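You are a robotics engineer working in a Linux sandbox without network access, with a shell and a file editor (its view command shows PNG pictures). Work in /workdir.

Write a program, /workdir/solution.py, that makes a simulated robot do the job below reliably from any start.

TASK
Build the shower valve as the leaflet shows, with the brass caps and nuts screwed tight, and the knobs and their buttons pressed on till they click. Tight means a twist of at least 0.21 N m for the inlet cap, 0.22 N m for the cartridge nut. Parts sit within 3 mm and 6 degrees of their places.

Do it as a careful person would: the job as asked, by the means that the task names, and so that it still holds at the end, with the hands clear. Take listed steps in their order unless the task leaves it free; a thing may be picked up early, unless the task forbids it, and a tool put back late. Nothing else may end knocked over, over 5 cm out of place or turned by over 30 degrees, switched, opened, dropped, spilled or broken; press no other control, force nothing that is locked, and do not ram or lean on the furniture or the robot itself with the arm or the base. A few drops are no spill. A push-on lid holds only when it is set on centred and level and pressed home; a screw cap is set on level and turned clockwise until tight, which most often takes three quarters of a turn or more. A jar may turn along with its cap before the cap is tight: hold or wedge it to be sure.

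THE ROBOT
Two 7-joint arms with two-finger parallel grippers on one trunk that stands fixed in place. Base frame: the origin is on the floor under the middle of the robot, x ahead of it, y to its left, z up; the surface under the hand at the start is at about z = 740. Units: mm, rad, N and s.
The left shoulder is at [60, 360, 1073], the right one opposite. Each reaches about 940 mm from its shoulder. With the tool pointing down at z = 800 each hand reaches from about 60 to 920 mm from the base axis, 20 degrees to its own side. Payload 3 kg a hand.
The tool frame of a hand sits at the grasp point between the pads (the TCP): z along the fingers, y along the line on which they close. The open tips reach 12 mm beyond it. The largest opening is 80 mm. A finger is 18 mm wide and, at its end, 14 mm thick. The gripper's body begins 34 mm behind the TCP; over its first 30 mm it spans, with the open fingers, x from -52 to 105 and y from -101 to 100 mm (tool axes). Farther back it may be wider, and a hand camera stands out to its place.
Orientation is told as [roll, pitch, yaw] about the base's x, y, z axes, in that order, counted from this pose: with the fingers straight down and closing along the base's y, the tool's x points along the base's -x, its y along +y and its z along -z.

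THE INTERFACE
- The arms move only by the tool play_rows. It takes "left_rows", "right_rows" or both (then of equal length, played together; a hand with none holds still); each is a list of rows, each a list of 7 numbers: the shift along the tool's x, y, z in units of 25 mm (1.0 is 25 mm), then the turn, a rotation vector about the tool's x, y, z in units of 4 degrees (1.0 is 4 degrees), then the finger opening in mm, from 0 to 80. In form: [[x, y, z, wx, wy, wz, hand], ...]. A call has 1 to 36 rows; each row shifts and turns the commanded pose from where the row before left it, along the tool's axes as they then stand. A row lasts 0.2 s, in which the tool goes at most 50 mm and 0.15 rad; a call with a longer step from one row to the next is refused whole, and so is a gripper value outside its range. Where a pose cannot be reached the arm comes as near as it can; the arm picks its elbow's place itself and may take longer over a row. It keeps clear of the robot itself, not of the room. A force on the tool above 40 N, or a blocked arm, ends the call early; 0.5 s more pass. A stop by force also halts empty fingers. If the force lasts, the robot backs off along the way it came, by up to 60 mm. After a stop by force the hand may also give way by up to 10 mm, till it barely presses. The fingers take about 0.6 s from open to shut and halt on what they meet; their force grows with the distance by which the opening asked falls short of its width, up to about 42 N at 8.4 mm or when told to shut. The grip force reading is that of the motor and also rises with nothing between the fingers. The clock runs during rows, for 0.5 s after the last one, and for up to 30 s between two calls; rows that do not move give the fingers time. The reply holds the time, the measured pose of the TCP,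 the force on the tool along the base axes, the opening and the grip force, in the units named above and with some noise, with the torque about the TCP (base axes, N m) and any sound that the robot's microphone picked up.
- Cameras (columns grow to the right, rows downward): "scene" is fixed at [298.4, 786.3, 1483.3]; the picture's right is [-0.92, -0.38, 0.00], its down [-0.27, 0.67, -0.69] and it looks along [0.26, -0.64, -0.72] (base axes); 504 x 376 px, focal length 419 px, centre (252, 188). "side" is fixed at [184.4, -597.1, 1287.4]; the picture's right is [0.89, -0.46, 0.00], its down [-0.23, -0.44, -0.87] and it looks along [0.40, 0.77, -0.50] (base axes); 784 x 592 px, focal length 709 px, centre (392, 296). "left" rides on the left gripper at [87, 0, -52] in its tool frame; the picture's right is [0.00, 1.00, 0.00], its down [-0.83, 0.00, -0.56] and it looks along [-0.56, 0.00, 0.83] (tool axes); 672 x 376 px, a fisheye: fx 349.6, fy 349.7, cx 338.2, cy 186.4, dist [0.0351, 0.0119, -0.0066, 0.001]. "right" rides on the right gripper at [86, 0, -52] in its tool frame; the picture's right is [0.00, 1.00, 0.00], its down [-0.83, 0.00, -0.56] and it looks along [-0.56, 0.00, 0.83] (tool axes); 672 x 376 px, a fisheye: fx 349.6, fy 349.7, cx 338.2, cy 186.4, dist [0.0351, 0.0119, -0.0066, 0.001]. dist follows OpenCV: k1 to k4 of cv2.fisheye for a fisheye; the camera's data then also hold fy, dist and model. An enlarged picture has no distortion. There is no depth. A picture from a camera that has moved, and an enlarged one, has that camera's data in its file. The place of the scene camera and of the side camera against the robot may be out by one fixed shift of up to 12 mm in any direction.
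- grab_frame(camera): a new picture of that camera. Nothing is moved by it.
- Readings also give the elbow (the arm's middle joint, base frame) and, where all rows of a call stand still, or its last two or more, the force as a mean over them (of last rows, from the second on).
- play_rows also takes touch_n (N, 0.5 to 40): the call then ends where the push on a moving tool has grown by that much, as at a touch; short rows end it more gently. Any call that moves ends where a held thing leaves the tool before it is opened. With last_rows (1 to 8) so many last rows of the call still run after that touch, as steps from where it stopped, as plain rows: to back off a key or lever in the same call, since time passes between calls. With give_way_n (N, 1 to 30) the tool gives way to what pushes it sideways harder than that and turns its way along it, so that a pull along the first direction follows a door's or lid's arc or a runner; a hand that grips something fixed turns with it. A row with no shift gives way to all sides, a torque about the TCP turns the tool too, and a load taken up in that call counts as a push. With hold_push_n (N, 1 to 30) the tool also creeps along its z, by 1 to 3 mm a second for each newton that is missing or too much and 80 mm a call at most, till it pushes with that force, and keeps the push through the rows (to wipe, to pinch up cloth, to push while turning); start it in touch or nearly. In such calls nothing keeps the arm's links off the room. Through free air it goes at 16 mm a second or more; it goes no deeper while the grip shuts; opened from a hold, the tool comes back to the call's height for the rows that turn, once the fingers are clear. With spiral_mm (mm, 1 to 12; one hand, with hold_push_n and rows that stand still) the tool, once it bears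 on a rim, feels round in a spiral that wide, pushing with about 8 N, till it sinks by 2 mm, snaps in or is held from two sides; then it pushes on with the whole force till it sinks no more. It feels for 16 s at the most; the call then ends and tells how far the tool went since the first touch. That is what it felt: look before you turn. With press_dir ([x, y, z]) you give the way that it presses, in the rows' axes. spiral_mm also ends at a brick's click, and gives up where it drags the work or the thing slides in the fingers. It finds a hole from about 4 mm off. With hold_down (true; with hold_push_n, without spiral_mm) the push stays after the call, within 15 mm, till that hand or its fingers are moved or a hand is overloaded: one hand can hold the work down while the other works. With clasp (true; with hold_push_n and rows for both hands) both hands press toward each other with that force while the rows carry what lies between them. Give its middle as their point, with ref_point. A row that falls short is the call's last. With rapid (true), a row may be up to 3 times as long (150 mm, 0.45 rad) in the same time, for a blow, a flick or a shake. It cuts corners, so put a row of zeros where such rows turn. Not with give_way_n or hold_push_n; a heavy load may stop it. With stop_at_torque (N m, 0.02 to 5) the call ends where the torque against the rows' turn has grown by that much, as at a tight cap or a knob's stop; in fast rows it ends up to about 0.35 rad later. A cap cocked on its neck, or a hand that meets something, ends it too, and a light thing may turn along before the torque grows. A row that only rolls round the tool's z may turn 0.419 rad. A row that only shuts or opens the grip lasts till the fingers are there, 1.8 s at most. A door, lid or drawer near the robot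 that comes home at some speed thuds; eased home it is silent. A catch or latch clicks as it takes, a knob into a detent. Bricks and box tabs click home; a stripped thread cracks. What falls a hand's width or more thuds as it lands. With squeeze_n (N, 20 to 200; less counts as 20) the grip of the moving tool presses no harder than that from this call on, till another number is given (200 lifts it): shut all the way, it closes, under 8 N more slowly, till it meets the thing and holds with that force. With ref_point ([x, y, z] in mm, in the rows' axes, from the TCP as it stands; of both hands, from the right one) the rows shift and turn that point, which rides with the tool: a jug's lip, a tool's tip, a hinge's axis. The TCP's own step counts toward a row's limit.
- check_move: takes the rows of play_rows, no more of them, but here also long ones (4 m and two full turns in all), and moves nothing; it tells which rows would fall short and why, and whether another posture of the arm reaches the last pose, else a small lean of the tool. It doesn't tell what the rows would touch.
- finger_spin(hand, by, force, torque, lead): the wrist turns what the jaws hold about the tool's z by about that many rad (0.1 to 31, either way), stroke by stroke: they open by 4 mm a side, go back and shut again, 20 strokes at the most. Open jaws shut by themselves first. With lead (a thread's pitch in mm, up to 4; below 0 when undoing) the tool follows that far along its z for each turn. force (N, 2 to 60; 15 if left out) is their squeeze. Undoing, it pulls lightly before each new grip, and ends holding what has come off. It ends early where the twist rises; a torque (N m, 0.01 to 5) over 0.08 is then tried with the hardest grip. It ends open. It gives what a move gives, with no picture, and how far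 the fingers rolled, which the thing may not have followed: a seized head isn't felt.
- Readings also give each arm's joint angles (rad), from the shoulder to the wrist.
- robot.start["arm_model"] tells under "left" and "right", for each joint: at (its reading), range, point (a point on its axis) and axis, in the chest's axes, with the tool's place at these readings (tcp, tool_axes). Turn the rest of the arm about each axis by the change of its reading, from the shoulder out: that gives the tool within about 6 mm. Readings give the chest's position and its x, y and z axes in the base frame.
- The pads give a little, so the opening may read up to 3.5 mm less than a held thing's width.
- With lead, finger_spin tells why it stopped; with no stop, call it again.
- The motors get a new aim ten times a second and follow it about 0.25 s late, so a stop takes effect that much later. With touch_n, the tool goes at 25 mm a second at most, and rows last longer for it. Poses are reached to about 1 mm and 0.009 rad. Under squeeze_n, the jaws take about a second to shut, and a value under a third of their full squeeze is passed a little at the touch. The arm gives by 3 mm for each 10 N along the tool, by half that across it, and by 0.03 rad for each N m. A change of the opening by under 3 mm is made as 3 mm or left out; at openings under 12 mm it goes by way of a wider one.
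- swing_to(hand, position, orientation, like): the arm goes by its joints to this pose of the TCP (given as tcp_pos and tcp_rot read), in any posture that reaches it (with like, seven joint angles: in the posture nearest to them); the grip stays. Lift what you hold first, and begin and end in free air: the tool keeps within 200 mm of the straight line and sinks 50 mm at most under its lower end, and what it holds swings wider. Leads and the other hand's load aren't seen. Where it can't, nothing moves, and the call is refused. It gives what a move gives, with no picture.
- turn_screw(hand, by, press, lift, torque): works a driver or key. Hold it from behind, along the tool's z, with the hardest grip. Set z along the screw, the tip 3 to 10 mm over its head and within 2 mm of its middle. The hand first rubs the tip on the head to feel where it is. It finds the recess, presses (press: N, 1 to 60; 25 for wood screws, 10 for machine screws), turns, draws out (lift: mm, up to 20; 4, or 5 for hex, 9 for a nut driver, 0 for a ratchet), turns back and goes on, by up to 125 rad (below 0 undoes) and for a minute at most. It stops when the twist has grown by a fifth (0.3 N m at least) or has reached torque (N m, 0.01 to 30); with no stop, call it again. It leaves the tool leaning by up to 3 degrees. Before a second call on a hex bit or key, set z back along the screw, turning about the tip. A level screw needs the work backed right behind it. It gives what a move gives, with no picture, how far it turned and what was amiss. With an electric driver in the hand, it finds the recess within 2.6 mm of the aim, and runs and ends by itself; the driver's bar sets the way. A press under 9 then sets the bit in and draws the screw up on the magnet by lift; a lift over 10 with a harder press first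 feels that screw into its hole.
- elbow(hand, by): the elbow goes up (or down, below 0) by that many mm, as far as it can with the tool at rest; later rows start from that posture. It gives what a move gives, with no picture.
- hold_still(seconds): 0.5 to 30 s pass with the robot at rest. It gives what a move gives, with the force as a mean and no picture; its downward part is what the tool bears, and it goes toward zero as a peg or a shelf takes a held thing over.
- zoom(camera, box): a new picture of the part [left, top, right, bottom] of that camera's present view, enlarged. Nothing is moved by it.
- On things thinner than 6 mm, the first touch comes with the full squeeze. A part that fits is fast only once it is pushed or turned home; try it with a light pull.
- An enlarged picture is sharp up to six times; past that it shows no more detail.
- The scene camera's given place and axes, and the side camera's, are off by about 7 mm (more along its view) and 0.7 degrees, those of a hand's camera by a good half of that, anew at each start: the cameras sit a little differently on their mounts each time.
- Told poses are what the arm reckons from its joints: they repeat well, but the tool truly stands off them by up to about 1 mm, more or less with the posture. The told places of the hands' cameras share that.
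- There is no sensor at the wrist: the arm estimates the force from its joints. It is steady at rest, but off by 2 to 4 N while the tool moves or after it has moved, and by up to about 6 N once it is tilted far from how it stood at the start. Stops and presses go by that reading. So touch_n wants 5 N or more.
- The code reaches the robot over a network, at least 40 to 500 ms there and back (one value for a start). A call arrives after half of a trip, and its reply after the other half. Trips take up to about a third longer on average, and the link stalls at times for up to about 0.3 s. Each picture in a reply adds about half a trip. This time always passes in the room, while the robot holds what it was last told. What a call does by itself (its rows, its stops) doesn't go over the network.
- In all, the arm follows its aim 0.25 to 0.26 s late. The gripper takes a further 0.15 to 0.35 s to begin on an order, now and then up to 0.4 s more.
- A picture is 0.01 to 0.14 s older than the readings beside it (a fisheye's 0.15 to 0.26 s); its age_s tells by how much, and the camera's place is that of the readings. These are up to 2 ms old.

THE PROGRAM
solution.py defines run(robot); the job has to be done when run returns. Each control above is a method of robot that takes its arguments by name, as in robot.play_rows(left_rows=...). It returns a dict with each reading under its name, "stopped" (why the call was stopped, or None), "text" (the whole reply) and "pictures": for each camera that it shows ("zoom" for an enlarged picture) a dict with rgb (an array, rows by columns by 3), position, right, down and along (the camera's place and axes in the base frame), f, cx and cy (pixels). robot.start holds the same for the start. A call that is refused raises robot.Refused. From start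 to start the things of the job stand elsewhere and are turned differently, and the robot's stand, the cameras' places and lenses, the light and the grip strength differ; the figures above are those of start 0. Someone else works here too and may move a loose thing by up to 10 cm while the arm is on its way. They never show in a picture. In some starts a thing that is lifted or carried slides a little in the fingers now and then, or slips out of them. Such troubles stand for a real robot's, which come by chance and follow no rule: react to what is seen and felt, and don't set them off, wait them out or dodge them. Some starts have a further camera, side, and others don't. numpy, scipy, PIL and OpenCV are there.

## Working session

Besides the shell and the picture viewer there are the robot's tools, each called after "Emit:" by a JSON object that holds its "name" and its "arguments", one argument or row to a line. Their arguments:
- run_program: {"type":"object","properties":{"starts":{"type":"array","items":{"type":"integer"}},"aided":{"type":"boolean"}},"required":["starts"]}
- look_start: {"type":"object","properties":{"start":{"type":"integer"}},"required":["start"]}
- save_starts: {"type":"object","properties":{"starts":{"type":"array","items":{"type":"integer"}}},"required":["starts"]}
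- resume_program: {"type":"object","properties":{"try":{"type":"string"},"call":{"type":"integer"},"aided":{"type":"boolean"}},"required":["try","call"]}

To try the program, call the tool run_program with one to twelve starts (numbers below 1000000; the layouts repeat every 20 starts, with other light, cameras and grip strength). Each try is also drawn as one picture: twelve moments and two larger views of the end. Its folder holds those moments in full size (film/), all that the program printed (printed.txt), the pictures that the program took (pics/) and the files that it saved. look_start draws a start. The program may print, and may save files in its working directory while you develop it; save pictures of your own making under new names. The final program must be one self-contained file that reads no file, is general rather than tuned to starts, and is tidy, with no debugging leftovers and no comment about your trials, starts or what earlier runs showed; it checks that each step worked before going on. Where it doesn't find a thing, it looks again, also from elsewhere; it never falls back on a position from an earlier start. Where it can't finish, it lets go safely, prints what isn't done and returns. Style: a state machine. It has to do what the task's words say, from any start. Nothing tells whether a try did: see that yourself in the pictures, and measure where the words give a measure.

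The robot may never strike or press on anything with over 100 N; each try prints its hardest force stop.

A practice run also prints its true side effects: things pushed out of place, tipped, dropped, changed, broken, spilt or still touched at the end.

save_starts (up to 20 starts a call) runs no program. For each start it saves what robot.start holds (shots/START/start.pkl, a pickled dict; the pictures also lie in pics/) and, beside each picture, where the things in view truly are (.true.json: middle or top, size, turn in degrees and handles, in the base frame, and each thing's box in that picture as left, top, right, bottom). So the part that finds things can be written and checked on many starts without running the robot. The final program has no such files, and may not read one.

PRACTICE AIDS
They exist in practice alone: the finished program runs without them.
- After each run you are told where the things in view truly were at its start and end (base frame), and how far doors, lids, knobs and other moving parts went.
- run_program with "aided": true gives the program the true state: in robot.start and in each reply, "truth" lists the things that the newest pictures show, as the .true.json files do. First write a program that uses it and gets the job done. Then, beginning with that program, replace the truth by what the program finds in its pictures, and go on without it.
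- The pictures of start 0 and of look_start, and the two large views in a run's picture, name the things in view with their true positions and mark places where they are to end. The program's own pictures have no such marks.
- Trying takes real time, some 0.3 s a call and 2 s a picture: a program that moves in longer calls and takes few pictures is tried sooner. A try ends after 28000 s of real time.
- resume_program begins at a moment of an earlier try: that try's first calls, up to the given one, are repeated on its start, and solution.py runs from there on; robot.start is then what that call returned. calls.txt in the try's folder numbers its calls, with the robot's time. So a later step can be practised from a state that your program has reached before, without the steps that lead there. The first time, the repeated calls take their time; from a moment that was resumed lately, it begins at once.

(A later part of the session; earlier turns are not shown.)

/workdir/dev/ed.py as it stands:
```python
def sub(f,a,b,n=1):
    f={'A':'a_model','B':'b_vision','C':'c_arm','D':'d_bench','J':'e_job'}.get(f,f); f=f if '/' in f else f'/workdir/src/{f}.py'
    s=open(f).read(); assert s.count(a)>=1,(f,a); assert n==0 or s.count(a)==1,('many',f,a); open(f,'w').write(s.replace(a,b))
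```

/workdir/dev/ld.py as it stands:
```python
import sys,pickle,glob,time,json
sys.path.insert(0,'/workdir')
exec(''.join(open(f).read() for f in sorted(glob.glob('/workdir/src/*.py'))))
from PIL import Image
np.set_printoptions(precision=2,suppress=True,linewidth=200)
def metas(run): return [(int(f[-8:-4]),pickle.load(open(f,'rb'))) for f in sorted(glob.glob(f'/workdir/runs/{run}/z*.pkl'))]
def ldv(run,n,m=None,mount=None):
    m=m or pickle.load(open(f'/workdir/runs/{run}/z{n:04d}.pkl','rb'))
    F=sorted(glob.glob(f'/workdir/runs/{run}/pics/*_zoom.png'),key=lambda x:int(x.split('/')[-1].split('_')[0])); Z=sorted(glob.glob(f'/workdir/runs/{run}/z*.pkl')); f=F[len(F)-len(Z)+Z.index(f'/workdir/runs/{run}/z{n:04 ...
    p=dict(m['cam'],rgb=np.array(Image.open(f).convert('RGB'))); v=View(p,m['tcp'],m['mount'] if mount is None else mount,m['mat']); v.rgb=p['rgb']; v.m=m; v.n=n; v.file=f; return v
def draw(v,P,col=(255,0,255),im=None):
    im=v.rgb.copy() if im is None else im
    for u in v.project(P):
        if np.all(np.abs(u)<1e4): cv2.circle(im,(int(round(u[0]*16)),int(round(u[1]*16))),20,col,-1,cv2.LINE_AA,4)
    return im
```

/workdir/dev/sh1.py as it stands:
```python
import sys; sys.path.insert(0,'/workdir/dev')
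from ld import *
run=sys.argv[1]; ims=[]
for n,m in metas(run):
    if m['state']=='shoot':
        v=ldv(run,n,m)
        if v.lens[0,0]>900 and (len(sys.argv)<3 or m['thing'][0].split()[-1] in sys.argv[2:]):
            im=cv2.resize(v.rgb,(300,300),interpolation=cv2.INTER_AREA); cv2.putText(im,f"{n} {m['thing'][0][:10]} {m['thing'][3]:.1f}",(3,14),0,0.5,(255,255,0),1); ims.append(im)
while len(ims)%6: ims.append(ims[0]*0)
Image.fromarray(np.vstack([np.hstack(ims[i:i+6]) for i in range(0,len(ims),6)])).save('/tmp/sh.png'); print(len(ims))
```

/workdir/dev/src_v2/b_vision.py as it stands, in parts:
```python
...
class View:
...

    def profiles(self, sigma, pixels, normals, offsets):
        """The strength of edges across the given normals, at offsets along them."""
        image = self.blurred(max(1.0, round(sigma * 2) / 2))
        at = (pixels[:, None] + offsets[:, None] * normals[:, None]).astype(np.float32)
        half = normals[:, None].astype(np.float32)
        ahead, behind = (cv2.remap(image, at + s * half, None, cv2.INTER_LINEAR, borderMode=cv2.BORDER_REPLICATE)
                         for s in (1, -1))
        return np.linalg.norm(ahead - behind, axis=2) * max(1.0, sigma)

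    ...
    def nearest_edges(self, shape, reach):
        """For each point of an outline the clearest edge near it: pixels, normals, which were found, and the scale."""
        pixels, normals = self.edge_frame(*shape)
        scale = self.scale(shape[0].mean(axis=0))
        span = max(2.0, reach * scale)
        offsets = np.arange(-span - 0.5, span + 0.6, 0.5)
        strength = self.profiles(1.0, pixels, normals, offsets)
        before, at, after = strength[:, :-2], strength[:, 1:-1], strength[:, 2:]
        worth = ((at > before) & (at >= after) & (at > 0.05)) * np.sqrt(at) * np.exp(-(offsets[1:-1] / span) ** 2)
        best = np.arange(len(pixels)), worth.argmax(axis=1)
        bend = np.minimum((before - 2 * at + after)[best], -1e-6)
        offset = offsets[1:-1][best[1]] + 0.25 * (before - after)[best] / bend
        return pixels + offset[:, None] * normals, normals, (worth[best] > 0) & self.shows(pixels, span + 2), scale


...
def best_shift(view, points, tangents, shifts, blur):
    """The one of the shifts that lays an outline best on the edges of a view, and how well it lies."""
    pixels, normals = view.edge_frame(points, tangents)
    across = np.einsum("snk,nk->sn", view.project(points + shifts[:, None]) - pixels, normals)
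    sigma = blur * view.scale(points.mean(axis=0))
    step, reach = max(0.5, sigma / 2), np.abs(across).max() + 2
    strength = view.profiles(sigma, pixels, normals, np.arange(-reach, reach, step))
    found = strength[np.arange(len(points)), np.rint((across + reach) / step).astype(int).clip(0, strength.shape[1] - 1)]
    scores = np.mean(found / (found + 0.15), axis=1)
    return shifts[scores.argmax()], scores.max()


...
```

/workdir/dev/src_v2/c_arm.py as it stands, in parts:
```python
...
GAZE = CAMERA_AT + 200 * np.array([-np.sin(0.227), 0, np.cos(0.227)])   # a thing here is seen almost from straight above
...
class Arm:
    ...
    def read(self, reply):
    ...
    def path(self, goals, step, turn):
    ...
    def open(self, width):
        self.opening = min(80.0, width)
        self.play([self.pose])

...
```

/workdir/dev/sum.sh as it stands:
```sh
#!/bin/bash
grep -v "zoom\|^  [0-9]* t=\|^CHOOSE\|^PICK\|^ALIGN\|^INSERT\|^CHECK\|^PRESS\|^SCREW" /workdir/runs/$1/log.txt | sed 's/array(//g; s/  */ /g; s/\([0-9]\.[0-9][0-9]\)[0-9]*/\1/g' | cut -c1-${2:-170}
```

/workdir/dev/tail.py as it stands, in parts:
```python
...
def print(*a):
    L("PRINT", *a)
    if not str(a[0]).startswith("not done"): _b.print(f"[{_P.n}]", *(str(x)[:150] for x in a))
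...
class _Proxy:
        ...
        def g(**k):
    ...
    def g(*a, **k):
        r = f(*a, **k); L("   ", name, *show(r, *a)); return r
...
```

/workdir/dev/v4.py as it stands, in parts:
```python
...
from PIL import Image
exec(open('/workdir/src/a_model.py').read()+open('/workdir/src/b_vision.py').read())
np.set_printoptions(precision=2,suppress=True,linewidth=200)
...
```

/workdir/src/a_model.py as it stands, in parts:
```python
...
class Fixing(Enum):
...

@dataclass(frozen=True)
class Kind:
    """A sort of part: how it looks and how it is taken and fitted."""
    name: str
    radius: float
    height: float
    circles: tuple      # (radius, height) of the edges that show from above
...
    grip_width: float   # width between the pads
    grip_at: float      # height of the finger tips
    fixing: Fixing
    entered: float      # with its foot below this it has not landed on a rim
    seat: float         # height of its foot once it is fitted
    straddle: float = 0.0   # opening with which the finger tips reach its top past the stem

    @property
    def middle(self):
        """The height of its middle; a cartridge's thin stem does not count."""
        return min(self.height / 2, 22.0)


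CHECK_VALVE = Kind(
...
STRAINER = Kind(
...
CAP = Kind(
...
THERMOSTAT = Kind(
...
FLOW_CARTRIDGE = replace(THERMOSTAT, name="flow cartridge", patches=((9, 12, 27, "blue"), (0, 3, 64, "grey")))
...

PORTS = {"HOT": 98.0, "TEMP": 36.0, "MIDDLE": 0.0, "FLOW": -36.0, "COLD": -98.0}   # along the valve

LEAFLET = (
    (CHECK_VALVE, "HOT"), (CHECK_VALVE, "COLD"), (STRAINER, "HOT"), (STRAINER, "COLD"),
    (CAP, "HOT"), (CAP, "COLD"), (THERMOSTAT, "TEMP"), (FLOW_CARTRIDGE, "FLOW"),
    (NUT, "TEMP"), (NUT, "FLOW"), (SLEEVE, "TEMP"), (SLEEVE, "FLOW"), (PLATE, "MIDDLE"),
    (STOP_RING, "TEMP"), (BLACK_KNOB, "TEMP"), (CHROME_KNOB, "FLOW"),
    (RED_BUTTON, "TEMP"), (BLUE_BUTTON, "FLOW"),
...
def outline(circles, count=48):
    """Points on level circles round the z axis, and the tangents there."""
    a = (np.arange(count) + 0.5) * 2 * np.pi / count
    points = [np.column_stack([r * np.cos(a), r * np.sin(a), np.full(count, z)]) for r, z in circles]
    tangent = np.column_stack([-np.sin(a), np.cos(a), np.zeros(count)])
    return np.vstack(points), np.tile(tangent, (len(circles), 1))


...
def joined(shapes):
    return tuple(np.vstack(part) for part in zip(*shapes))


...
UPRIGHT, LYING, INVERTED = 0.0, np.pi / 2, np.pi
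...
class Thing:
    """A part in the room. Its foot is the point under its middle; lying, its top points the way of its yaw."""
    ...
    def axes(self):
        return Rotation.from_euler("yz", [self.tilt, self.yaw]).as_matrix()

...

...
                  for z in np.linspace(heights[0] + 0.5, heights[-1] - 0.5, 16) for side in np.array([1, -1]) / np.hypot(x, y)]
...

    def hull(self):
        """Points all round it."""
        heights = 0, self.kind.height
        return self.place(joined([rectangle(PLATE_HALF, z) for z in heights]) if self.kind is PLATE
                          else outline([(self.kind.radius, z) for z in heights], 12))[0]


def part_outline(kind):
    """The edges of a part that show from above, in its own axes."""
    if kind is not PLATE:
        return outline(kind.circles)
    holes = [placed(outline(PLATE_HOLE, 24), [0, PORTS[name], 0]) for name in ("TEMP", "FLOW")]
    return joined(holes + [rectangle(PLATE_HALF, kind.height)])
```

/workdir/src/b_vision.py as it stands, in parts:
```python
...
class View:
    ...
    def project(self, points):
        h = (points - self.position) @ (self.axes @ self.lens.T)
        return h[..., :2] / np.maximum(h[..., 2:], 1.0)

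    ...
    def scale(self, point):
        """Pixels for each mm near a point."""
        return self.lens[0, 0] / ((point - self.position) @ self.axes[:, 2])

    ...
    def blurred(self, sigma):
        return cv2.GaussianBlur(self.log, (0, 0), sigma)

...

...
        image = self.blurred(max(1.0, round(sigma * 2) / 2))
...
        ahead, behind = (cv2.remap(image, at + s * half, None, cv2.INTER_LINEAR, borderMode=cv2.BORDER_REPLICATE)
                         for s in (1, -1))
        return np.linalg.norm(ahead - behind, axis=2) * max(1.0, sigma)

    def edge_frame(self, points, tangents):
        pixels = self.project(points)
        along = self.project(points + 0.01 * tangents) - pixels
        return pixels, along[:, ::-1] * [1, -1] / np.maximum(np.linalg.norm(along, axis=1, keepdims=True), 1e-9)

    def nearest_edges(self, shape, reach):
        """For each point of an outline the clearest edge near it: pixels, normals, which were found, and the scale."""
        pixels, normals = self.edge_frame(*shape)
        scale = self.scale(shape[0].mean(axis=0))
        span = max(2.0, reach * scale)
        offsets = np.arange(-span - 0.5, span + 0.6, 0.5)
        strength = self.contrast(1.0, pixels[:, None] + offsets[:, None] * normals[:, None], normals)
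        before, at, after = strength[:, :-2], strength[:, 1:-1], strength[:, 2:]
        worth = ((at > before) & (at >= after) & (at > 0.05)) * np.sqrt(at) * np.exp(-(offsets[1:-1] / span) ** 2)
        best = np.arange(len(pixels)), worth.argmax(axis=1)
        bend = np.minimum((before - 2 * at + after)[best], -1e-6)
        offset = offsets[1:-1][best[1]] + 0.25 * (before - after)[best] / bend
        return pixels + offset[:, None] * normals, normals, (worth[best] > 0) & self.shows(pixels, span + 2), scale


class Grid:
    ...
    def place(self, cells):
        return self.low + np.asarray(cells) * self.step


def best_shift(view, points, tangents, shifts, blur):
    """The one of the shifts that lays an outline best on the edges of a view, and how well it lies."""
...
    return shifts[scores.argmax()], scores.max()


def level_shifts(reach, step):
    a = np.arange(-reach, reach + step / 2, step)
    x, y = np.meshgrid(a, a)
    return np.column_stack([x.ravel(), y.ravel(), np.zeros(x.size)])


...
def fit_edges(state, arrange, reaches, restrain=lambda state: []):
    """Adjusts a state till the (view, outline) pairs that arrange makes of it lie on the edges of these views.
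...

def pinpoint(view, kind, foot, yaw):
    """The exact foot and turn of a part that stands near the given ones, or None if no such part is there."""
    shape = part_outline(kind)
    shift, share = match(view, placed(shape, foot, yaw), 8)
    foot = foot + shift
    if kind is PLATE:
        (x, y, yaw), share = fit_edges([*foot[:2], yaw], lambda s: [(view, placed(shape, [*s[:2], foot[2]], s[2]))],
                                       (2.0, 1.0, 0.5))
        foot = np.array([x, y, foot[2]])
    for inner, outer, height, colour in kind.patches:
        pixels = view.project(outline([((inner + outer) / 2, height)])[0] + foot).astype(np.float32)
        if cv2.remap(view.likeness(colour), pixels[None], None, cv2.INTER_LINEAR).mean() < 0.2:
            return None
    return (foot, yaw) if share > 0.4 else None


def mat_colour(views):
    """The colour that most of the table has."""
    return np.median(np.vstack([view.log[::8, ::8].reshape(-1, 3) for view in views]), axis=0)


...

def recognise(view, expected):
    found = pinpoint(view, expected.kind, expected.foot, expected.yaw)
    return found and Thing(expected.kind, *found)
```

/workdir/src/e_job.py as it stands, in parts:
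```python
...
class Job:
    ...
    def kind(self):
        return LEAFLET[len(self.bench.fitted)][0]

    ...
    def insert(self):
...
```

```bash
cd /workdir && R=$(ls runs | tail -1); dev/sum.sh $R 170 | grep -v "^ match\|^ held\|^SET" | head -150; python3 dev/sh1.py $R
```

```text
 check valve left [412.93 -89.6 740. ] yaw -2.62 pitch 0.90 gap 24 cpu 0.5
 recognise check valve ([413.4 , -89.83, 740. ]), 0.0, 0.0) truth-found ([ 0.6 , 0.83, -0.5 ]), 0, 93.0, [740.0, 761.0])
 shot check valve 1.57 0.69 ([0., 1., 0.]), 90, 130.0, [737.0, 759.0])
 shot check valve 1.57 0.69 ([0., 1., 0.]), 90, 130.0, [737.0, 759.0])
 check valve left [414. -20. 740.] yaw -2.44 pitch 0.90 gap 26 cpu 0.1
 told check valve 1.57 ([0., 1., 0.]), 90, 130.0, [737.0, 759.0])
 shot check valve 3.14 3.19 ([-1. , 1. , -0.5]), 180, -53.0, [740.0, 761.0])
 shot check valve 3.14 3.19 ([-1. , 1. , -0.5]), 180, -53.0, [740.0, 761.0])
 check valve left [414. -20. 740.] yaw -2.30 pitch 0.90 gap 21 cpu 0.5
 told check valve 3.14 ([-1. , 1. , -0.5]), 180, -53.0, [740.0, 761.0])
 check valve left [414. -20. 740.] yaw -2.44 pitch 0.90 gap 26 cpu 0.1
 told check valve 1.57 ([1., 1., 0.]), 90, -50.0, [739.0, 757.0])
 shot check valve 0.0 -2.44 ([ 1. , 2. , -0.5]), 0, -41.0, [740.0, 761.0])
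 shot check valve 0.0 -2.44 ([ 1. , 2. , -0.5]), 0, -41.0, [740.0, 761.0])
 gauze strainer left [ 464.3 -172.1 740. ] yaw -0.79 pitch -0.58 gap 14 cpu 0.5
 recognise gauze strainer ([ 465.68, -172.27, 740. ]), 0.0, 0.0) truth-found ([-0.68, 0.27, -0.5 ]), 0, 116.0, [740.0, 755.0])
 shot gauze strainer 1.57 6.55 ([ 5. , -8. , -0.2]), 91, -71.0, [736.0, 766.0])
 shot gauze strainer 1.57 6.55 ([ 5. , -8. , -0.2]), 91, -71.0, [736.0, 766.0])
 gauze strainer right [442. 288. 740.] yaw 0.27 pitch -0.58 gap 22 cpu 0.1
 told gauze strainer 1.57 ([ 5. , -8. , -0.2]), 91, -71.0, [736.0, 766.0])
 135 check_move short right hand would fall short: row 7, 8, 9, 10, 11 (row 7: the arm is stretched; short by 2.0 mm and 0.14 rad; another posture of the arm reaches the 
 shot gauze strainer 3.14 9.36 ([-3. , 1. , -0.5]), 180, 148.0, [740.0, 755.0])
 shot gauze strainer 3.14 9.36 ([-3. , 1. , -0.5]), 180, 148.0, [740.0, 755.0])
 gauze strainer left [442. 288. 740.] yaw -1.90 pitch -0.58 gap 25 cpu 0.3
 told gauze strainer 3.14 ([-3. , 1. , -0.5]), 180, 148.0, [740.0, 755.0])
 gauze strainer right [442. 288. 740.] yaw 0.27 pitch -0.58 gap 22 cpu 0.1
 told gauze strainer 1.57 ([ 2. , -1. , -0.2]), 91, -75.0, [738.0, 764.0])
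 177 check_move short right hand would fall short: row 7, 8, 9, 10, 11 (row 7: the arm is stretched; short by 2.0 mm and 0.15 rad; another posture of the arm reaches the 
 shot gauze strainer 0.0 6.21 ([-1. , 1. , -0.5]), 0, 95.0, [740.0, 755.0])
 shot gauze strainer 0.0 6.21 ([-1. , 1. , -0.5]), 0, 95.0, [740.0, 755.0])
 191 check_move short right hand would fall short: row 5, 6, 7 (row 5: the arm would meet the other arm; short by 29.0 mm and 0.33 rad; no clear posture reaches the last 
 cartridge nut left [ 460.3 -232.3 740. ] yaw -0.26 pitch -0.58 gap 35 cpu 0.4
 recognise cartridge nut ([ 461.41, -232.27, 740. ]), 0.0, 0.0) truth-found ([-0.41, 0.27, -0.5 ]), 0, 145.0, [740.0, 757.0])
 shot cartridge nut 1.57 6.77 ([ 13., -20., 0.]), 90, -61.0, [732.0, 786.0])
 shot cartridge nut 1.57 6.77 ([ 13., -20., 0.]), 90, -61.0, [732.0, 786.0])
 cartridge nut right [470. 372. 740.] yaw 0.49 pitch -0.58 gap 21 cpu 0.1
PRINT cartridge nut the place cannot be looked at
 stop ring right [ 677.04 -375.68 740. ] yaw 1.57 pitch -0.58 gap 62 cpu 0.3
 recognise stop ring ([ 677.08, -376.1 , 740. ]), 0.0, 0.0) truth-found ([-0.08, 0.1 , 0.25]), 0, 50.0, [740.0, 749.0])
 shot stop ring 1.57 7.76 ([ 6., 2., -1.]), 90, -4.0, [735.0, 769.0])
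 shot stop ring 1.57 7.76 ([ 6., 2., -1.]), 90, -4.0, [735.0, 769.0])
 stop ring right [ 638. -440. 740.] yaw 1.49 pitch -0.58 gap 93 cpu 0.0
 told stop ring 1.57 ([ 6., 2., -1.]), 90, -4.0, [735.0, 769.0])
 shot stop ring 3.14 7.76 None
 shot stop ring 3.14 7.76 None
 stop ring right [ 638. -440. 740.] yaw 1.49 pitch -0.58 gap 93 cpu 0.3
 told stop ring 3.14 None
 stop ring right [ 638. -440. 740.] yaw 1.49 pitch -0.58 gap 93 cpu 0.1
 told stop ring 1.57 ([-1., 3., -1.]), 90, -4.0, [735.0, 769.0])
 shot stop ring 0.0 4.62 ([2. , 2. , 0.25]), 0, 59.0, [740.0, 749.0])
 shot stop ring 0.0 4.62 ([2. , 2. , 0.25]), 0, 59.0, [740.0, 749.0])
 red knob button left [ 540.93 -241.47 740. ] yaw -0.26 pitch -0.58 gap 14 cpu 0.4
 recognise red knob button ([ 541.68, -240.97, 740. ]), 0.0, 0.0) truth-found ([ 0.32, -0.03, 0.5 ]), 0, 75.0, [740.0, 755.0])
 shot red knob button 1.57 5.56 ([ 3., -1., 0.]), 90, 49.0, [739.0, 765.0])
 shot red knob button 1.57 5.56 ([ 3., -1., 0.]), 90, 49.0, [739.0, 765.0])
 red knob button left [638. 400. 740.] yaw -0.72 pitch -0.58 gap 24 cpu 0.1
 told red knob button 1.57 ([ 3., -1., 0.]), 90, 49.0, [739.0, 765.0])
 shot red knob button 3.14 5.56 ([ 4. , -3. , -0.5]), 180, 57.0, [740.0, 755.0])
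 shot red knob button 3.14 5.56 ([ 4. , -3. , -0.5]), 180, 57.0, [740.0, 755.0])
 red knob button left [638. 400. 740.] yaw -1.51 pitch -0.58 gap 44 cpu 0.3
 told red knob button 3.14 ([ 4. , -3. , -0.5]), 180, 57.0, [740.0, 755.0])
 red knob button left [638. 400. 740.] yaw -0.72 pitch -0.58 gap 24 cpu 0.1
 told red knob button 1.57 ([ 18., -19., -4.]), 0, 0.0, [740.0, 755.0])
 shot red knob button 0.0 4.08 ([-10. , 4. , 4.5]), 90, -36.0, [738.0, 767.0])
 shot red knob button 0.0 4.08 ([-10. , 4. , 4.5]), 90, -36.0, [738.0, 767.0])
30
```

View /tmp/sh.png

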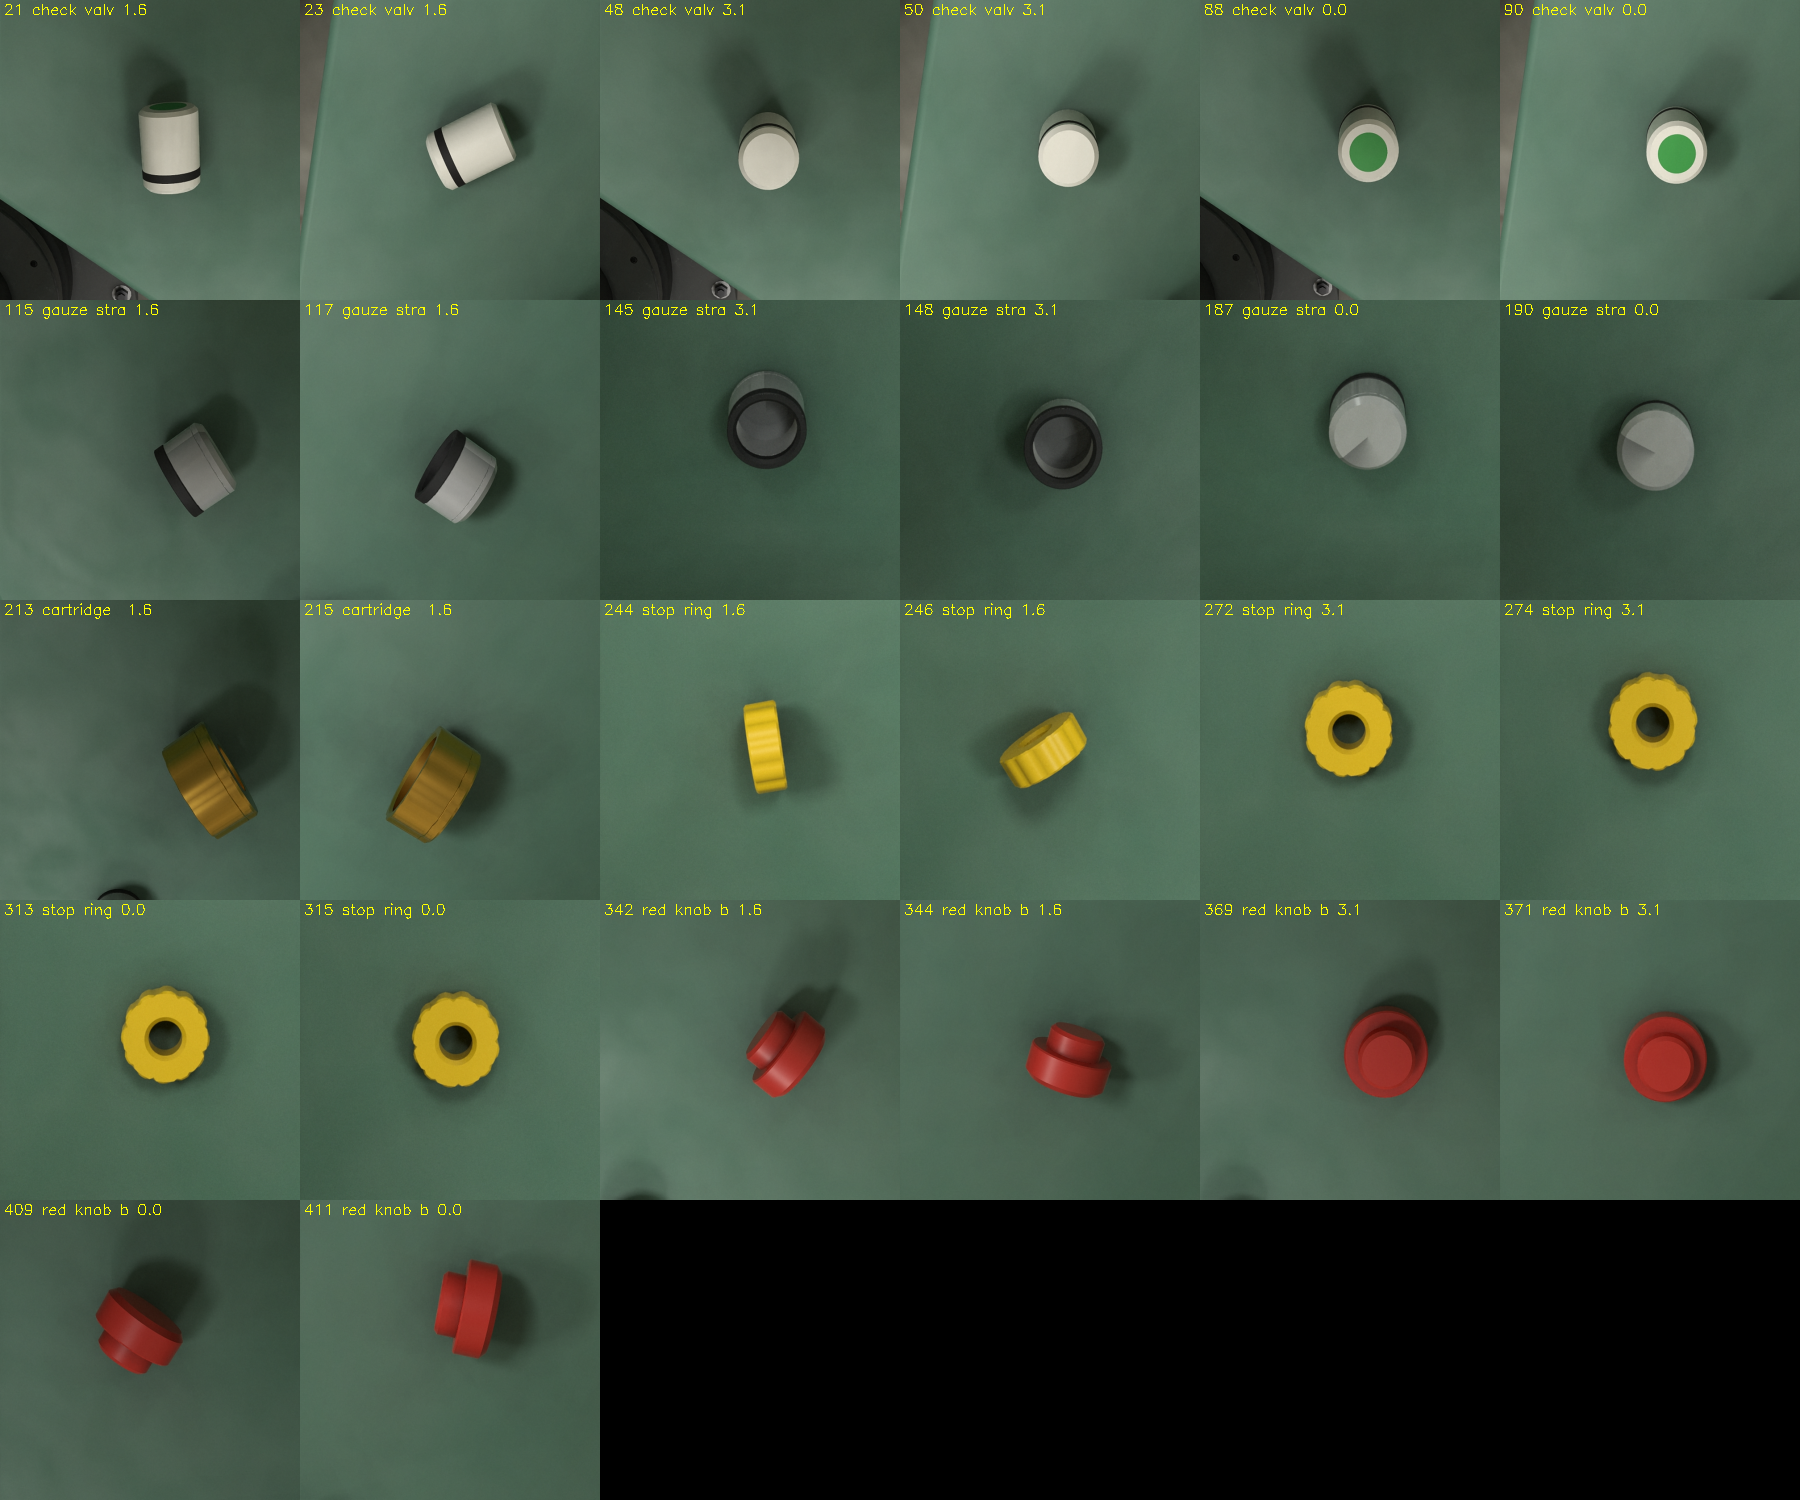

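```bash
cd /workdir && cp -r src dev/src_v2 && python3 - <<'E'
import sys,re; sys.path.insert(0,'dev')
from ed import sub
s=open('src/a_model.py').read()
a=s.index('@dataclass(frozen=True)\nclass Kind'); b=s.index('PORTS = {')
new='''@dataclass(frozen=True)
class Kind:
    """A sort of part: how it looks and how it is taken and fitted."""
    name: str
    radius: float
    height: float
    circles: tuple      # (radius, height) of the edges that show from above
    underside: tuple    # those that show from below, if it can stand upside down and then looks different
    rims: tuple         # those that show from the side, from the foot up
    patches: tuple      # (inner radius, outer radius, height, colour) of the top faces, the body's colour first
    grip_width: float   # width between the pads
    grip_at: float      # height of the finger tips
    fixing: Fixing
    entered: float      # with its foot below this it has not landed on a rim
    seat: float         # height of its foot once it is fitted
    straddle: float = 0.0   # opening with which the finger tips reach its top past the stem

    @property
    def middle(self):
        """The height of its middle; a cartridge's thin stem does not count."""
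        return min(self.height / 2, 22.0)


CHECK_VALVE = Kind(
    "check valve", 8, 21, circles=((8.05, 20), (7.0, 21), (4.97, 21)), underside=((7.9, 1), (7.0, 0)),
    rims=((8, 1), (8, 3.2), (8, 5.2), (8, 20)), patches=((6, 7.5, 21, "grey"), (0, 3.5, 21, "green")),
    grip_width=15.8, grip_at=11, fixing=Fixing.LAID, entered=48, seat=40)
STRAINER = Kind(
    "gauze strainer", 11.2, 15, circles=((10.85, 13.5), (9.32, 15)), underside=((11.2, 0), (8.5, 0)),
    rims=((11.2, 0), (11.2, 3), (10.85, 13.5)), patches=((0, 9.5, 15, "grey"),),
    grip_width=22, grip_at=3, fixing=Fixing.LAID, entered=55, seat=52)
CAP = Kind(
    "inlet cap", 15.4, 27, circles=((14.56, 27),), underside=((15, 0), (12.9, 0), (11.9, 1)),
    rims=((15.2, 0), (15.2, 24), (14.56, 27)), patches=((0, 13.5, 27, "brass"),),
    grip_width=30.6, grip_at=10, fixing=Fixing.SCREWED, entered=51, seat=43)
THERMOSTAT = Kind(
    "thermostat cartridge", 13.4, 64, circles=((13.54, 26.8), (9.03, 37), (8.0, 38)), underside=(),
    rims=((11, 0.5), (11, 24), (13.5, 24), (13.5, 26.8), (9, 27), (9, 38), (4.5, 38), (4.5, 64)),
    patches=((9, 12, 27, "red"), (0, 3, 64, "grey")),
    grip_width=18, grip_at=28.7, fixing=Fixing.PRESSED, entered=54.5, seat=32)
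FLOW_CARTRIDGE = replace(THERMOSTAT, name="flow cartridge", patches=((9, 12, 27, "blue"), (0, 3, 64, "grey")))
NUT = Kind(
    "cartridge nut", 19, 17, circles=((18.26, 17), (9.57, 17)), underside=((18.7, 0), (15.8, 0), (14.8, 1)),
    rims=((19, 0), (19, 14), (18.26, 17)), patches=((11, 17, 17, "brass"),),
    grip_width=37.6, grip_at=8, fixing=Fixing.SCREWED, entered=54, seat=46, straddle=22)
SLEEVE = Kind(
    "chrome sleeve", 25, 40, circles=((22.0, 38.6), (20.6, 40), (5.25, 40)), underside=((25, 0), (22, 0), (20, 2)),
    rims=((25, 0), (25, 30), (22, 30), (22, 38.6)), patches=((7, 19, 40, "grey"),),
    grip_width=49.2, grip_at=19, fixing=Fixing.LAID, entered=44, seat=40, straddle=16)
PLATE = Kind(
    "trim plate", 29, 5, circles=(), underside=(), rims=(), patches=(),
    grip_width=58, grip_at=-6, fixing=Fixing.LAID, entered=74, seat=70)
STOP_RING = Kind(
    "stop ring", 13, 9.5, circles=((12.45, 9.5), (6.18, 9.5), (4.9, 8.3)), underside=(),
    rims=((12.7, 0), (12.7, 9.5)), patches=((6.5, 11, 9.5, "brass"),),
    grip_width=25.5, grip_at=2, fixing=Fixing.LAID, entered=85, seat=80, straddle=14)
BLACK_KNOB = Kind(
    "black knob", 21, 26, circles=((19.5, 26), (9.36, 26), (8.35, 25)), underside=((20.6, 0), (15, 0), (14, 1)),
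    rims=((21, 0), (21, 23), (19.5, 26)), patches=((11, 18, 26, "black"),),
    grip_width=41.5, grip_at=10, fixing=Fixing.CLICKED, entered=88, seat=81)
CHROME_KNOB = replace(BLACK_KNOB, name="chrome knob", patches=((11, 18, 26, "grey"),))
RED_BUTTON = Kind(
    "red knob button", 12, 15, circles=((12.05, 13.2), (10.42, 15)), underside=((12, 7), (7.6, 0.5)),
    rims=((7.8, 0.5), (7.8, 7), (12, 7), (12, 13.2)), patches=((0, 10, 15, "red"),),
    grip_width=23.7, grip_at=7.5, fixing=Fixing.CLICKED, entered=104, seat=100.5)
BLUE_BUTTON = replace(RED_BUTTON, name="blue knob button", patches=((0, 10, 15, "blue"),))

'''
s=s[:a]+new+s[b:]
s=s.replace('''    def hull(self):''','''    def edges(self, eye):
        """The outline that shows from a point above it, in its own axes."""
        if self.tilt != LYING:
            return part_outline(self.kind) if self.tilt == UPRIGHT else outline(self.kind.underside)
        x, y, _ = self.axes.T @ (eye - self.middle)
        points, tangents = outline(self.kind.rims, 32)
        facing = points @ [x, y, 0] > 0
        radii, heights = np.transpose(self.kind.rims)
        flanks = [(side * y * np.interp(z, heights, radii), -side * x * np.interp(z, heights, radii), z)
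                  for z in np.linspace(heights[0] + 0.5, heights[-1] - 0.5, 16) for side in (1, -1) / np.hypot(x, y)]
        return joined([(points[facing], tangents[facing]), (flanks, [(0, 0, 1)] * len(flanks))])

    def hull(self):''').replace("for side in (1, -1) / np.hypot(x, y)]","for side in np.array([1, -1]) / np.hypot(x, y)]")
open('src/a_model.py','w').write(s)

sub('B','''    def profiles(self, sigma, pixels, normals, offsets):
        """The strength of edges across the given normals, at offsets along them."""
        image = self.blurred(max(1.0, round(sigma * 2) / 2))
        at = (pixels[:, None] + offsets[:, None] * normals[:, None]).astype(np.float32)
        half = normals[:, None].astype(np.float32)
''','''    def contrast(self, sigma, pixels, normals):
        """The strength of edges at pixels, across a normal that is given for each row of them."""
        image = self.blurred(max(1.0, round(sigma * 2) / 2))
        at, half = pixels.astype(np.float32), normals[:, None].astype(np.float32)
''')
sub('B','self.profiles(1.0, pixels, normals, offsets)','self.contrast(1.0, pixels[:, None] + offsets[:, None] * normals[:, None], normals)')
s=open('src/b_vision.py').read()
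a=s.index('    pixels, normals = view.edge_frame(points, tangents)\n    across'); b=s.index('    return shifts[scores.argmax()]')
s=s[:a]+'''    found = view.contrast(blur * view.scale(points.mean(axis=0)), view.project(points[:, None] + shifts),
                          view.edge_frame(points, tangents)[1])
    scores = np.mean(found / (found + 0.15), axis=0)
'''+s[b:]
open('src/b_vision.py','w').write(s)
E
cat dev/r3.py | head -40; grep -n "recognise\|pinpoint cartridge nut" runs/030_start8/log.txt | tail -8 | cut -c1-200; python3 - <<'E'
import sys; sys.path.insert(0,'/workdir/dev')
from ld import *
for n,m in metas('030_start8'):
    t=[t for t in m['truth'] if t['tilt']>5]
    if t: print(n,m['state'],m['step'],t[0]['name'],t[0]['centre'],t[0]['tilt'],round(m['cam']['f']))
E
```

```text
from ld import *
K={k.name:k for k,_ in LEAFLET}
R={}; RC=rectangle((29,124),5)
for run in sys.argv[1:]:
  last=None
  for n,m in metas(run):
    if m['state']=='pick' and last!=(m['step'],'pick') and m['tcp'][2]>860:
        kind=LEAFLET[m['step']][0]; v=ldv(run,n,m)
        g=m['tcp']+m['axes']@GAZE; foot=np.array([*g[:2],740.])
        if kind is PLATE:
            T=[t for t in m['truth'] if t['name']==kind.name]
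            if not T or T[0]['foot_top_z'][0]!=752: continue
            foot[2]=752
            def arr(x): return [(v,placed(joined([placed(outline([(x[3],5)]),[0,s*x[4],0]) for s in(1,-1)]+[(RC[0]*[x[5]/29,1,1],RC[1])]),[*x[:2],752],x[2]))]
            x,s=fit_edges([*foot[:2],0,24,36,29],arr,(1.2,.8,.6,.4)); print('plate',x,s); Image.fromarray(draw(v,arr(x)[0][1][0])).save('/workdir/pics/b.png'); continue
        foot=foot+locate(v,placed(part_outline(kind),foot),8)[0]
        C=np.array(kind.circles)
        x,s=fit_edges(np.r_[foot[:2],C[:,0]*1.01],lambda x:[(v,placed(outline(np.c_[x[2:],C[:,1]]),[*x[:2],740]))],(.8,.6,.4,.4))
        if s>.5: R.setdefault(kind.name,[]).append(np.r_[x[2:],s])
for k,r in R.items(): print(k,K[k].circles,np.median(r,0),np.std(r,0),len(r))
518:    pinpoint cartridge nut (array([478.44,  15.74, 740.  ]), 0.0) truth-found (array([-0.44, -0.74, -0.5 ]), 0, -121.0, [740.0, 757.0])
549:    pinpoint cartridge nut (array([477.88,  15.92, 740.  ]), 0.0) truth-found (array([ 0.12, -0.92, -0.5 ]), 0, -117.0, [740.0, 757.0])
580:    pinpoint cartridge nut (array([478.11,  15.99, 740.  ]), 0.0) truth-found (array([-0.11, -0.99, -0.5 ]), 0, -117.0, [740.0, 757.0])
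613:    pinpoint cartridge nut (array([ 779.58, -264.38,  740.  ]), 0.0) truth-found (array([-0.58,  0.38, -0.5 ]), 0, -73.0, [740.0, 757.0])
775:    pinpoint cartridge nut (array([450.24,  22.46, 740.  ]), 0.0) truth-found (array([-2.24, -3.46,  0.5 ]), 180, -117.0, [740.0, 757.0])
809:    pinpoint cartridge nut (array([478.11, -96.01, 740.  ]), 0.0) truth-found (array([1.89, 2.01, 0.5 ]), 180, 63.0, [740.0, 757.0])
835:    pinpoint cartridge nut (array([ 478.71, -112.88,  740.  ]), 0.0) truth-found (array([2.29, 1.88, 0.5 ]), 180, 64.0, [740.0, 757.0])
861:    pinpoint cartridge nut (array([ 477.87, -112.59,  740.  ]), 0.0) truth-found (array([2.13, 1.59, 0.5 ]), 180, 64.0, [740.0, 757.0])
493 pick 8 cartridge nut [448.0, 19.0, 749.0] 180 1607
497 pick 8 cartridge nut [448.0, 19.0, 749.0] 180 828
500 align 8 cartridge nut [448.0, 19.0, 749.0] 180 828
501 align 8 cartridge nut [448.0, 19.0, 749.0] 180 898
557 search 9 cartridge nut [448.0, 19.0, 749.0] 180 583
565 search 9 cartridge nut [448.0, 19.0, 749.0] 180 583
568 search 9 cartridge nut [448.0, 19.0, 749.0] 180 583
575 search 9 cartridge nut [448.0, 19.0, 749.0] 180 583
578 search 9 cartridge nut [448.0, 19.0, 749.0] 180 583
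581 search 9 cartridge nut [448.0, 19.0, 749.0] 180 583
584 search 9 cartridge nut [448.0, 19.0, 749.0] 180 583
587 search 9 cartridge nut [448.0, 19.0, 749.0] 180 583
590 search 9 cartridge nut [448.0, 19.0, 749.0] 180 583
593 search 9 cartridge nut [448.0, 19.0, 749.0] 180 583
596 search 9 cartridge nut [448.0, 19.0, 749.0] 180 583
599 search 9 cartridge nut [448.0, 19.0, 749.0] 180 583
602 search 9 cartridge nut [448.0, 19.0, 749.0] 180 583
605 search 9 cartridge nut [448.0, 19.0, 749.0] 180 583
608 search 9 cartridge nut [448.0, 19.0, 749.0] 180 583
611 search 9 cartridge nut [448.0, 19.0, 749.0] 180 583
614 search 9 cartridge nut [448.0, 19.0, 749.0] 180 583
617 search 9 cartridge nut [448.0, 19.0, 749.0] 180 583
621 search 9 cartridge nut [448.0, 19.0, 749.0] 180 583
625 search 9 cartridge nut [448.0, 19.0, 749.0] 180 583
628 search 9 cartridge nut [448.0, 19.0, 749.0] 180 583
631 search 9 cartridge nut [448.0, 19.0, 749.0] 180 583
634 search 9 cartridge nut [448.0, 19.0, 749.0] 180 583
637 search 9 cartridge nut [448.0, 19.0, 749.0] 180 583
640 search 9 cartridge nut [448.0, 19.0, 749.0] 180 583
643 search 9 cartridge nut [448.0, 19.0, 749.0] 180 583
646 search 9 cartridge nut [448.0, 19.0, 749.0] 180 583
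649 search 9 cartridge nut [448.0, 19.0, 749.0] 180 583
652 search 9 cartridge nut [448.0, 19.0, 749.0] 180 583
655 search 9 cartridge nut [448.0, 19.0, 749.0] 180 583
659 pick 9 cartridge nut [448.0, 19.0, 749.0] 180 1607
663 pick 9 cartridge nut [447.0, 21.0, 749.0] 180 832
666 align 9 cartridge nut [544.0, -113.0, 917.0] 180 832
667 align 9 cartridge nut [544.0, -113.0, 917.0] 180 898
682 pick 9 cartridge nut [480.0, -94.0, 749.0] 180 1607
686 pick 9 cartridge nut [481.0, -95.0, 749.0] 180 828
689 align 9 cartridge nut [544.0, -112.0, 914.0] 180 828
699 pick 9 cartridge nut [481.0, -111.0, 749.0] 180 1609
703 pick 9 cartridge nut [481.0, -112.0, 749.0] 180 832
706 align 9 cartridge nut [544.0, -112.0, 917.0] 180 832
716 pick 9 cartridge nut [480.0, -111.0, 749.0] 180 1609
720 pick 9 cartridge nut [480.0, -111.0, 749.0] 180 832
723 align 9 cartridge nut [544.0, -112.0, 917.0] 180 832
```

```bash
cd /workdir && python3 - <<'E'
import sys; sys.path.insert(0,'dev')
s=open('src/b_vision.py').read()
a=s.index('def pinpoint('); b=s.index('def mat_colour(')
s=s[:a]+'''def rough_fit(view, guess, reach):
    """(fit, thing) for the shift of a guess that lays its outline best on the edges of a view."""
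    shift, fit = best_shift(view, *guess.place(guess.edges(view.position)), level_shifts(reach, 0.9), 0.7)
    return fit, replace(guess, foot=guess.foot + shift)


def fine_fit(view, guess):
    """(share of its outline that lies on edges, thing) for the exact place and turn of a good guess."""
    def moved(state):
        return replace(guess, foot=guess.foot + [*state[:2], 0], yaw=guess.yaw + state[2])

    shape = guess.edges(view.position)
    state, share = fit_edges(np.zeros(3), lambda s: [(view, moved(s).place(shape))], (2.0, 1.0, 0.6, 0.4),
                             lambda s: 2 * s[2:])
    return share, moved(state)


'''+s[b:]
s=s[:s.index('def recognise(')].rstrip()+'\n'
open('src/b_vision.py','w').write(s)
E
cat > dev/ds.py <<'E'
import sys; sys.path.insert(0,'/workdir/dev')
from ld import *
K={k.name:k for k,_ in LEAFLET}
def tipped():
    "(run, n, kind, expected thing, true tilt)"
    out=[]
    for run in ('035_start22','036_start22','037_start22'):
        for n,m in metas(run):
            if m['state']=='shoot' and m['cam']['f']>900:
                k,foot,yaw,tilt=m['thing']; true=tilt
                if k=='stop ring' and tilt>3: tilt=true=0.0
                if run[:3]=='037' and n>400: true=LYING
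                out.append((run,n,K[k],Thing(K[k],foot,yaw,tilt),true))
    for n,xy in ((493,(448,19)),(659,(448,19)),(682,(480,-94)),(699,(481,-111)),(716,(480,-111))):
        out.append(('030_start8',n,NUT,Thing(NUT,np.array([*xy,740.]),0,INVERTED),INVERTED))
    return out
def upright(runs=('025_start1','030_start3','030_start6','030_start7','030_start8')):
    out=[]
    for run in runs:
        last=None
        for n,m in metas(run):
            if m['state']=='pick' and last!='pick' and m['tcp'][2]>860 and not (run=='030_start8' and n>490):
                kind=LEAFLET[m['step']][0]; g=m['tcp']+m['axes']@GAZE
                if kind is not PLATE: out.append((run,n,kind,Thing(kind,np.array([*g[:2],740.])),UPRIGHT))
            last=m['state']
    return out
E
cat > dev/f1.py <<'E'
from ds import *
ims=[]
for run,n,kind,e,true in tipped():
    if true==0: continue
    v=ldv(run,n); t0=time.time()
    G=[replace(e,tilt=true,yaw=e.yaw+k*np.pi/12) for k in (range(24) if true==LYING else [0])]
    R=sorted((rough_fit(v,g,28) for g in G),key=lambda r:-r[0])
    F=[fine_fit(v,t)+(f,) for f,t in R[:3]]; s,t,f=max(F,key=lambda r:r[0])
    print(run,n,kind.name,round(true,1),'share',round(s,2),'fit',round(f,2),'dyaw',round((t.yaw-e.yaw+np.pi)%(2*np.pi)-np.pi,2),t.foot-e.foot,round(time.time()-t0,1))
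    im=draw(v,t.place(t.edges(v.position))[0]); c=v.project(t.middle).astype(int); h=int(v.scale(t.middle)*(max(kind.radius,kind.height-kind.middle)*1.25+3))
    im=np.pad(im,((300,300),(300,300),(0,0)))[c[1]+300-h:c[1]+300+h,c[0]+300-h:c[0]+300+h]
    if len(ims)<1 or last!=(kind,true): ims.append(cv2.resize(im,(360,360),interpolation=cv2.INTER_CUBIC))
    last=(kind,true)
while len(ims)%5: ims.append(ims[0]*0)
Image.fromarray(np.vstack([np.hstack(ims[i:i+5]) for i in range(0,len(ims),5)])).save('/tmp/sh.png')
E
cd dev && python3 f1.py
```

```text
035_start22 80 inlet cap 1.6 share 0.99 fit 0.73 dyaw 0.01 [-0.39  1.74  0.  ] 0.7
035_start22 82 inlet cap 1.6 share 0.96 fit 0.73 dyaw 0.01 [-0.48  2.09  0.  ] 0.6
035_start22 107 inlet cap 3.1 share 0.53 fit 0.74 dyaw -0.0 [-2.3   2.68  0.  ] 0.1
035_start22 109 inlet cap 3.1 share 0.67 fit 0.78 dyaw -0.06 [-2.07  2.5   0.  ] 0.1
035_start22 215 chrome sleeve 1.6 share 0.47 fit 0.5 dyaw -0.0 [-7.13  1.22  0.  ] 0.7
035_start22 217 chrome sleeve 1.6 share 0.64 fit 0.49 dyaw 0.01 [-14.2   -0.65   0.  ] 0.8
035_start22 243 chrome sleeve 3.1 share 0.47 fit 0.57 dyaw 0.04 [-0.54  2.1   0.  ] 0.1
035_start22 245 chrome sleeve 3.1 share 0.5 fit 0.62 dyaw 0.02 [-0.47  2.03  0.  ] 0.1
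035_start22 366 black knob 1.6 share 0.84 fit 0.75 dyaw 0.01 [ 5.06 -2.39  0.  ] 0.7
035_start22 368 black knob 1.6 share 0.78 fit 0.74 dyaw 0.01 [ 4.92 -2.31  0.  ] 0.6
035_start22 393 black knob 3.1 share 0.86 fit 0.76 dyaw 0.03 [ 1.63 -0.62  0.  ] 0.1
035_start22 396 black knob 3.1 share 0.81 fit 0.75 dyaw -0.02 [ 1.49 -1.01  0.  ] 0.1
035_start22 454 chrome knob 1.6 share 0.7 fit 0.55 dyaw -0.0 [3.34 2.81 0.  ] 0.6
035_start22 456 chrome knob 1.6 share 0.56 fit 0.56 dyaw -0.0 [3.78 3.12 0.  ] 0.6
035_start22 482 chrome knob 3.1 share 0.73 fit 0.62 dyaw -0.03 [ 0.61 -0.57  0.  ] 0.1
035_start22 484 chrome knob 3.1 share 0.92 fit 0.65 dyaw 0.19 [ 0.05 -0.23  0.  ] 0.1
036_start22 59 thermostat cartridge 1.6 share 0.68 fit 0.75 dyaw -0.0 [-2.27 -0.16  0.  ] 1.2
036_start22 61 thermostat cartridge 1.6 share 0.54 fit 0.69 dyaw 0.01 [-2.22  0.15  0.  ] 1.2
036_start22 112 cartridge nut 1.6 share 0.78 fit 0.75 dyaw 0.03 [4.4  1.81 0.  ] 0.6
036_start22 114 cartridge nut 1.6 share 0.8 fit 0.74 dyaw 0.01 [4.52 1.4  0.  ] 0.7
036_start22 148 stop ring 1.6 share 0.78 fit 0.85 dyaw 0.01 [4.27 1.98 0.  ] 0.6
036_start22 150 stop ring 1.6 share 0.73 fit 0.81 dyaw 0.01 [4.88 1.56 0.  ] 0.6
036_start22 228 flow cartridge 1.6 share 0.55 fit 0.66 dyaw -0.04 [ 2.01 -0.98  0.  ] 1.3
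036_start22 230 flow cartridge 1.6 share 0.73 fit 0.67 dyaw -0.04 [ 1.89 -0.8   0.  ] 1.3
037_start22 21 check valve 1.6 share 0.94 fit 0.84 dyaw -0.0 [0.16 0.24 0.  ] 0.8
037_start22 23 check valve 1.6 share 0.92 fit 0.83 dyaw -0.0 [0.01 0.28 0.  ] 0.8
037_start22 48 check valve 3.1 share 0.67 fit 0.83 dyaw -0.1 [-0.52  0.14  0.  ] 0.1
037_start22 50 check valve 3.1 share 0.68 fit 0.84 dyaw 0.09 [-0.64  0.17  0.  ] 0.1
037_start22 115 gauze strainer 1.6 share 0.86 fit 0.76 dyaw 0.01 [ 5.7  -8.46  0.  ] 0.6
037_start22 117 gauze strainer 1.6 share 0.85 fit 0.78 dyaw 0.01 [ 5.22 -8.14  0.  ] 0.7
037_start22 145 gauze strainer 3.1 share 0.77 fit 0.76 dyaw -0.04 [-3.55 -0.1   0.  ] 0.1
037_start22 148 gauze strainer 3.1 share 0.97 fit 0.75 dyaw 0.03 [-2.82  0.83  0.  ] 0.1
037_start22 213 cartridge nut 1.6 share 0.84 fit 0.71 dyaw 0.03 [ 14.09 -20.79   0.  ] 0.7
037_start22 215 cartridge nut 1.6 share 0.8 fit 0.7 dyaw 0.02 [ 13.46 -20.61   0.  ] 0.7
037_start22 244 stop ring 1.6 share 0.83 fit 0.84 dyaw 0.01 [5.63 1.64 0.  ] 0.6
037_start22 246 stop ring 1.6 share 0.72 fit 0.81 dyaw 0.01 [6.11 1.79 0.  ] 0.5
037_start22 342 red knob button 1.6 share 0.7 fit 0.75 dyaw 0.0 [ 3.19 -0.03  0.  ] 0.7
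037_start22 344 red knob button 1.6 share 0.8 fit 0.74 dyaw 0.02 [ 3.91 -0.94  0.  ] 0.7
037_start22 369 red knob button 3.1 share 0.7 fit 0.7 dyaw 0.0 [ 4.56 -3.09  0.  ] 0.1
037_start22 371 red knob button 3.1 share 0.64 fit 0.73 dyaw 0.0 [ 3.71 -2.71  0.  ] 0.1
037_start22 409 red knob button 1.6 share 0.69 fit 0.64 dyaw 0.0 [-6.9   6.97  0.  ] 0.7
037_start22 411 red knob button 1.6 share 0.68 fit 0.74 dyaw 3.13 [-10.39   2.73   0.  ] 0.7
030_start8 493 cartridge nut 3.1 share 0.0 fit 0.0 dyaw 0.0 [26.9 19.7  0. ] 0.1Traceback (most recent call last):
  File "/workdir/dev/f1.py", line 12, in <module>
    if len(ims)<1 or last!=(kind,true): ims.append(cv2.resize(im,(360,360),interpolation=cv2.INTER_CUBIC))
                                                   ~~~~~~~~~~^^^^^^^^^^^^^^^^^^^^^^^^^^^^^^^^^^^^^^^^^^^^
cv2.error: OpenCV(4.12.0) /io/opencv/modules/imgproc/src/resize.cpp:4208: error: (-215:Assertion failed) !ssize.empty() in function 'resize'
```

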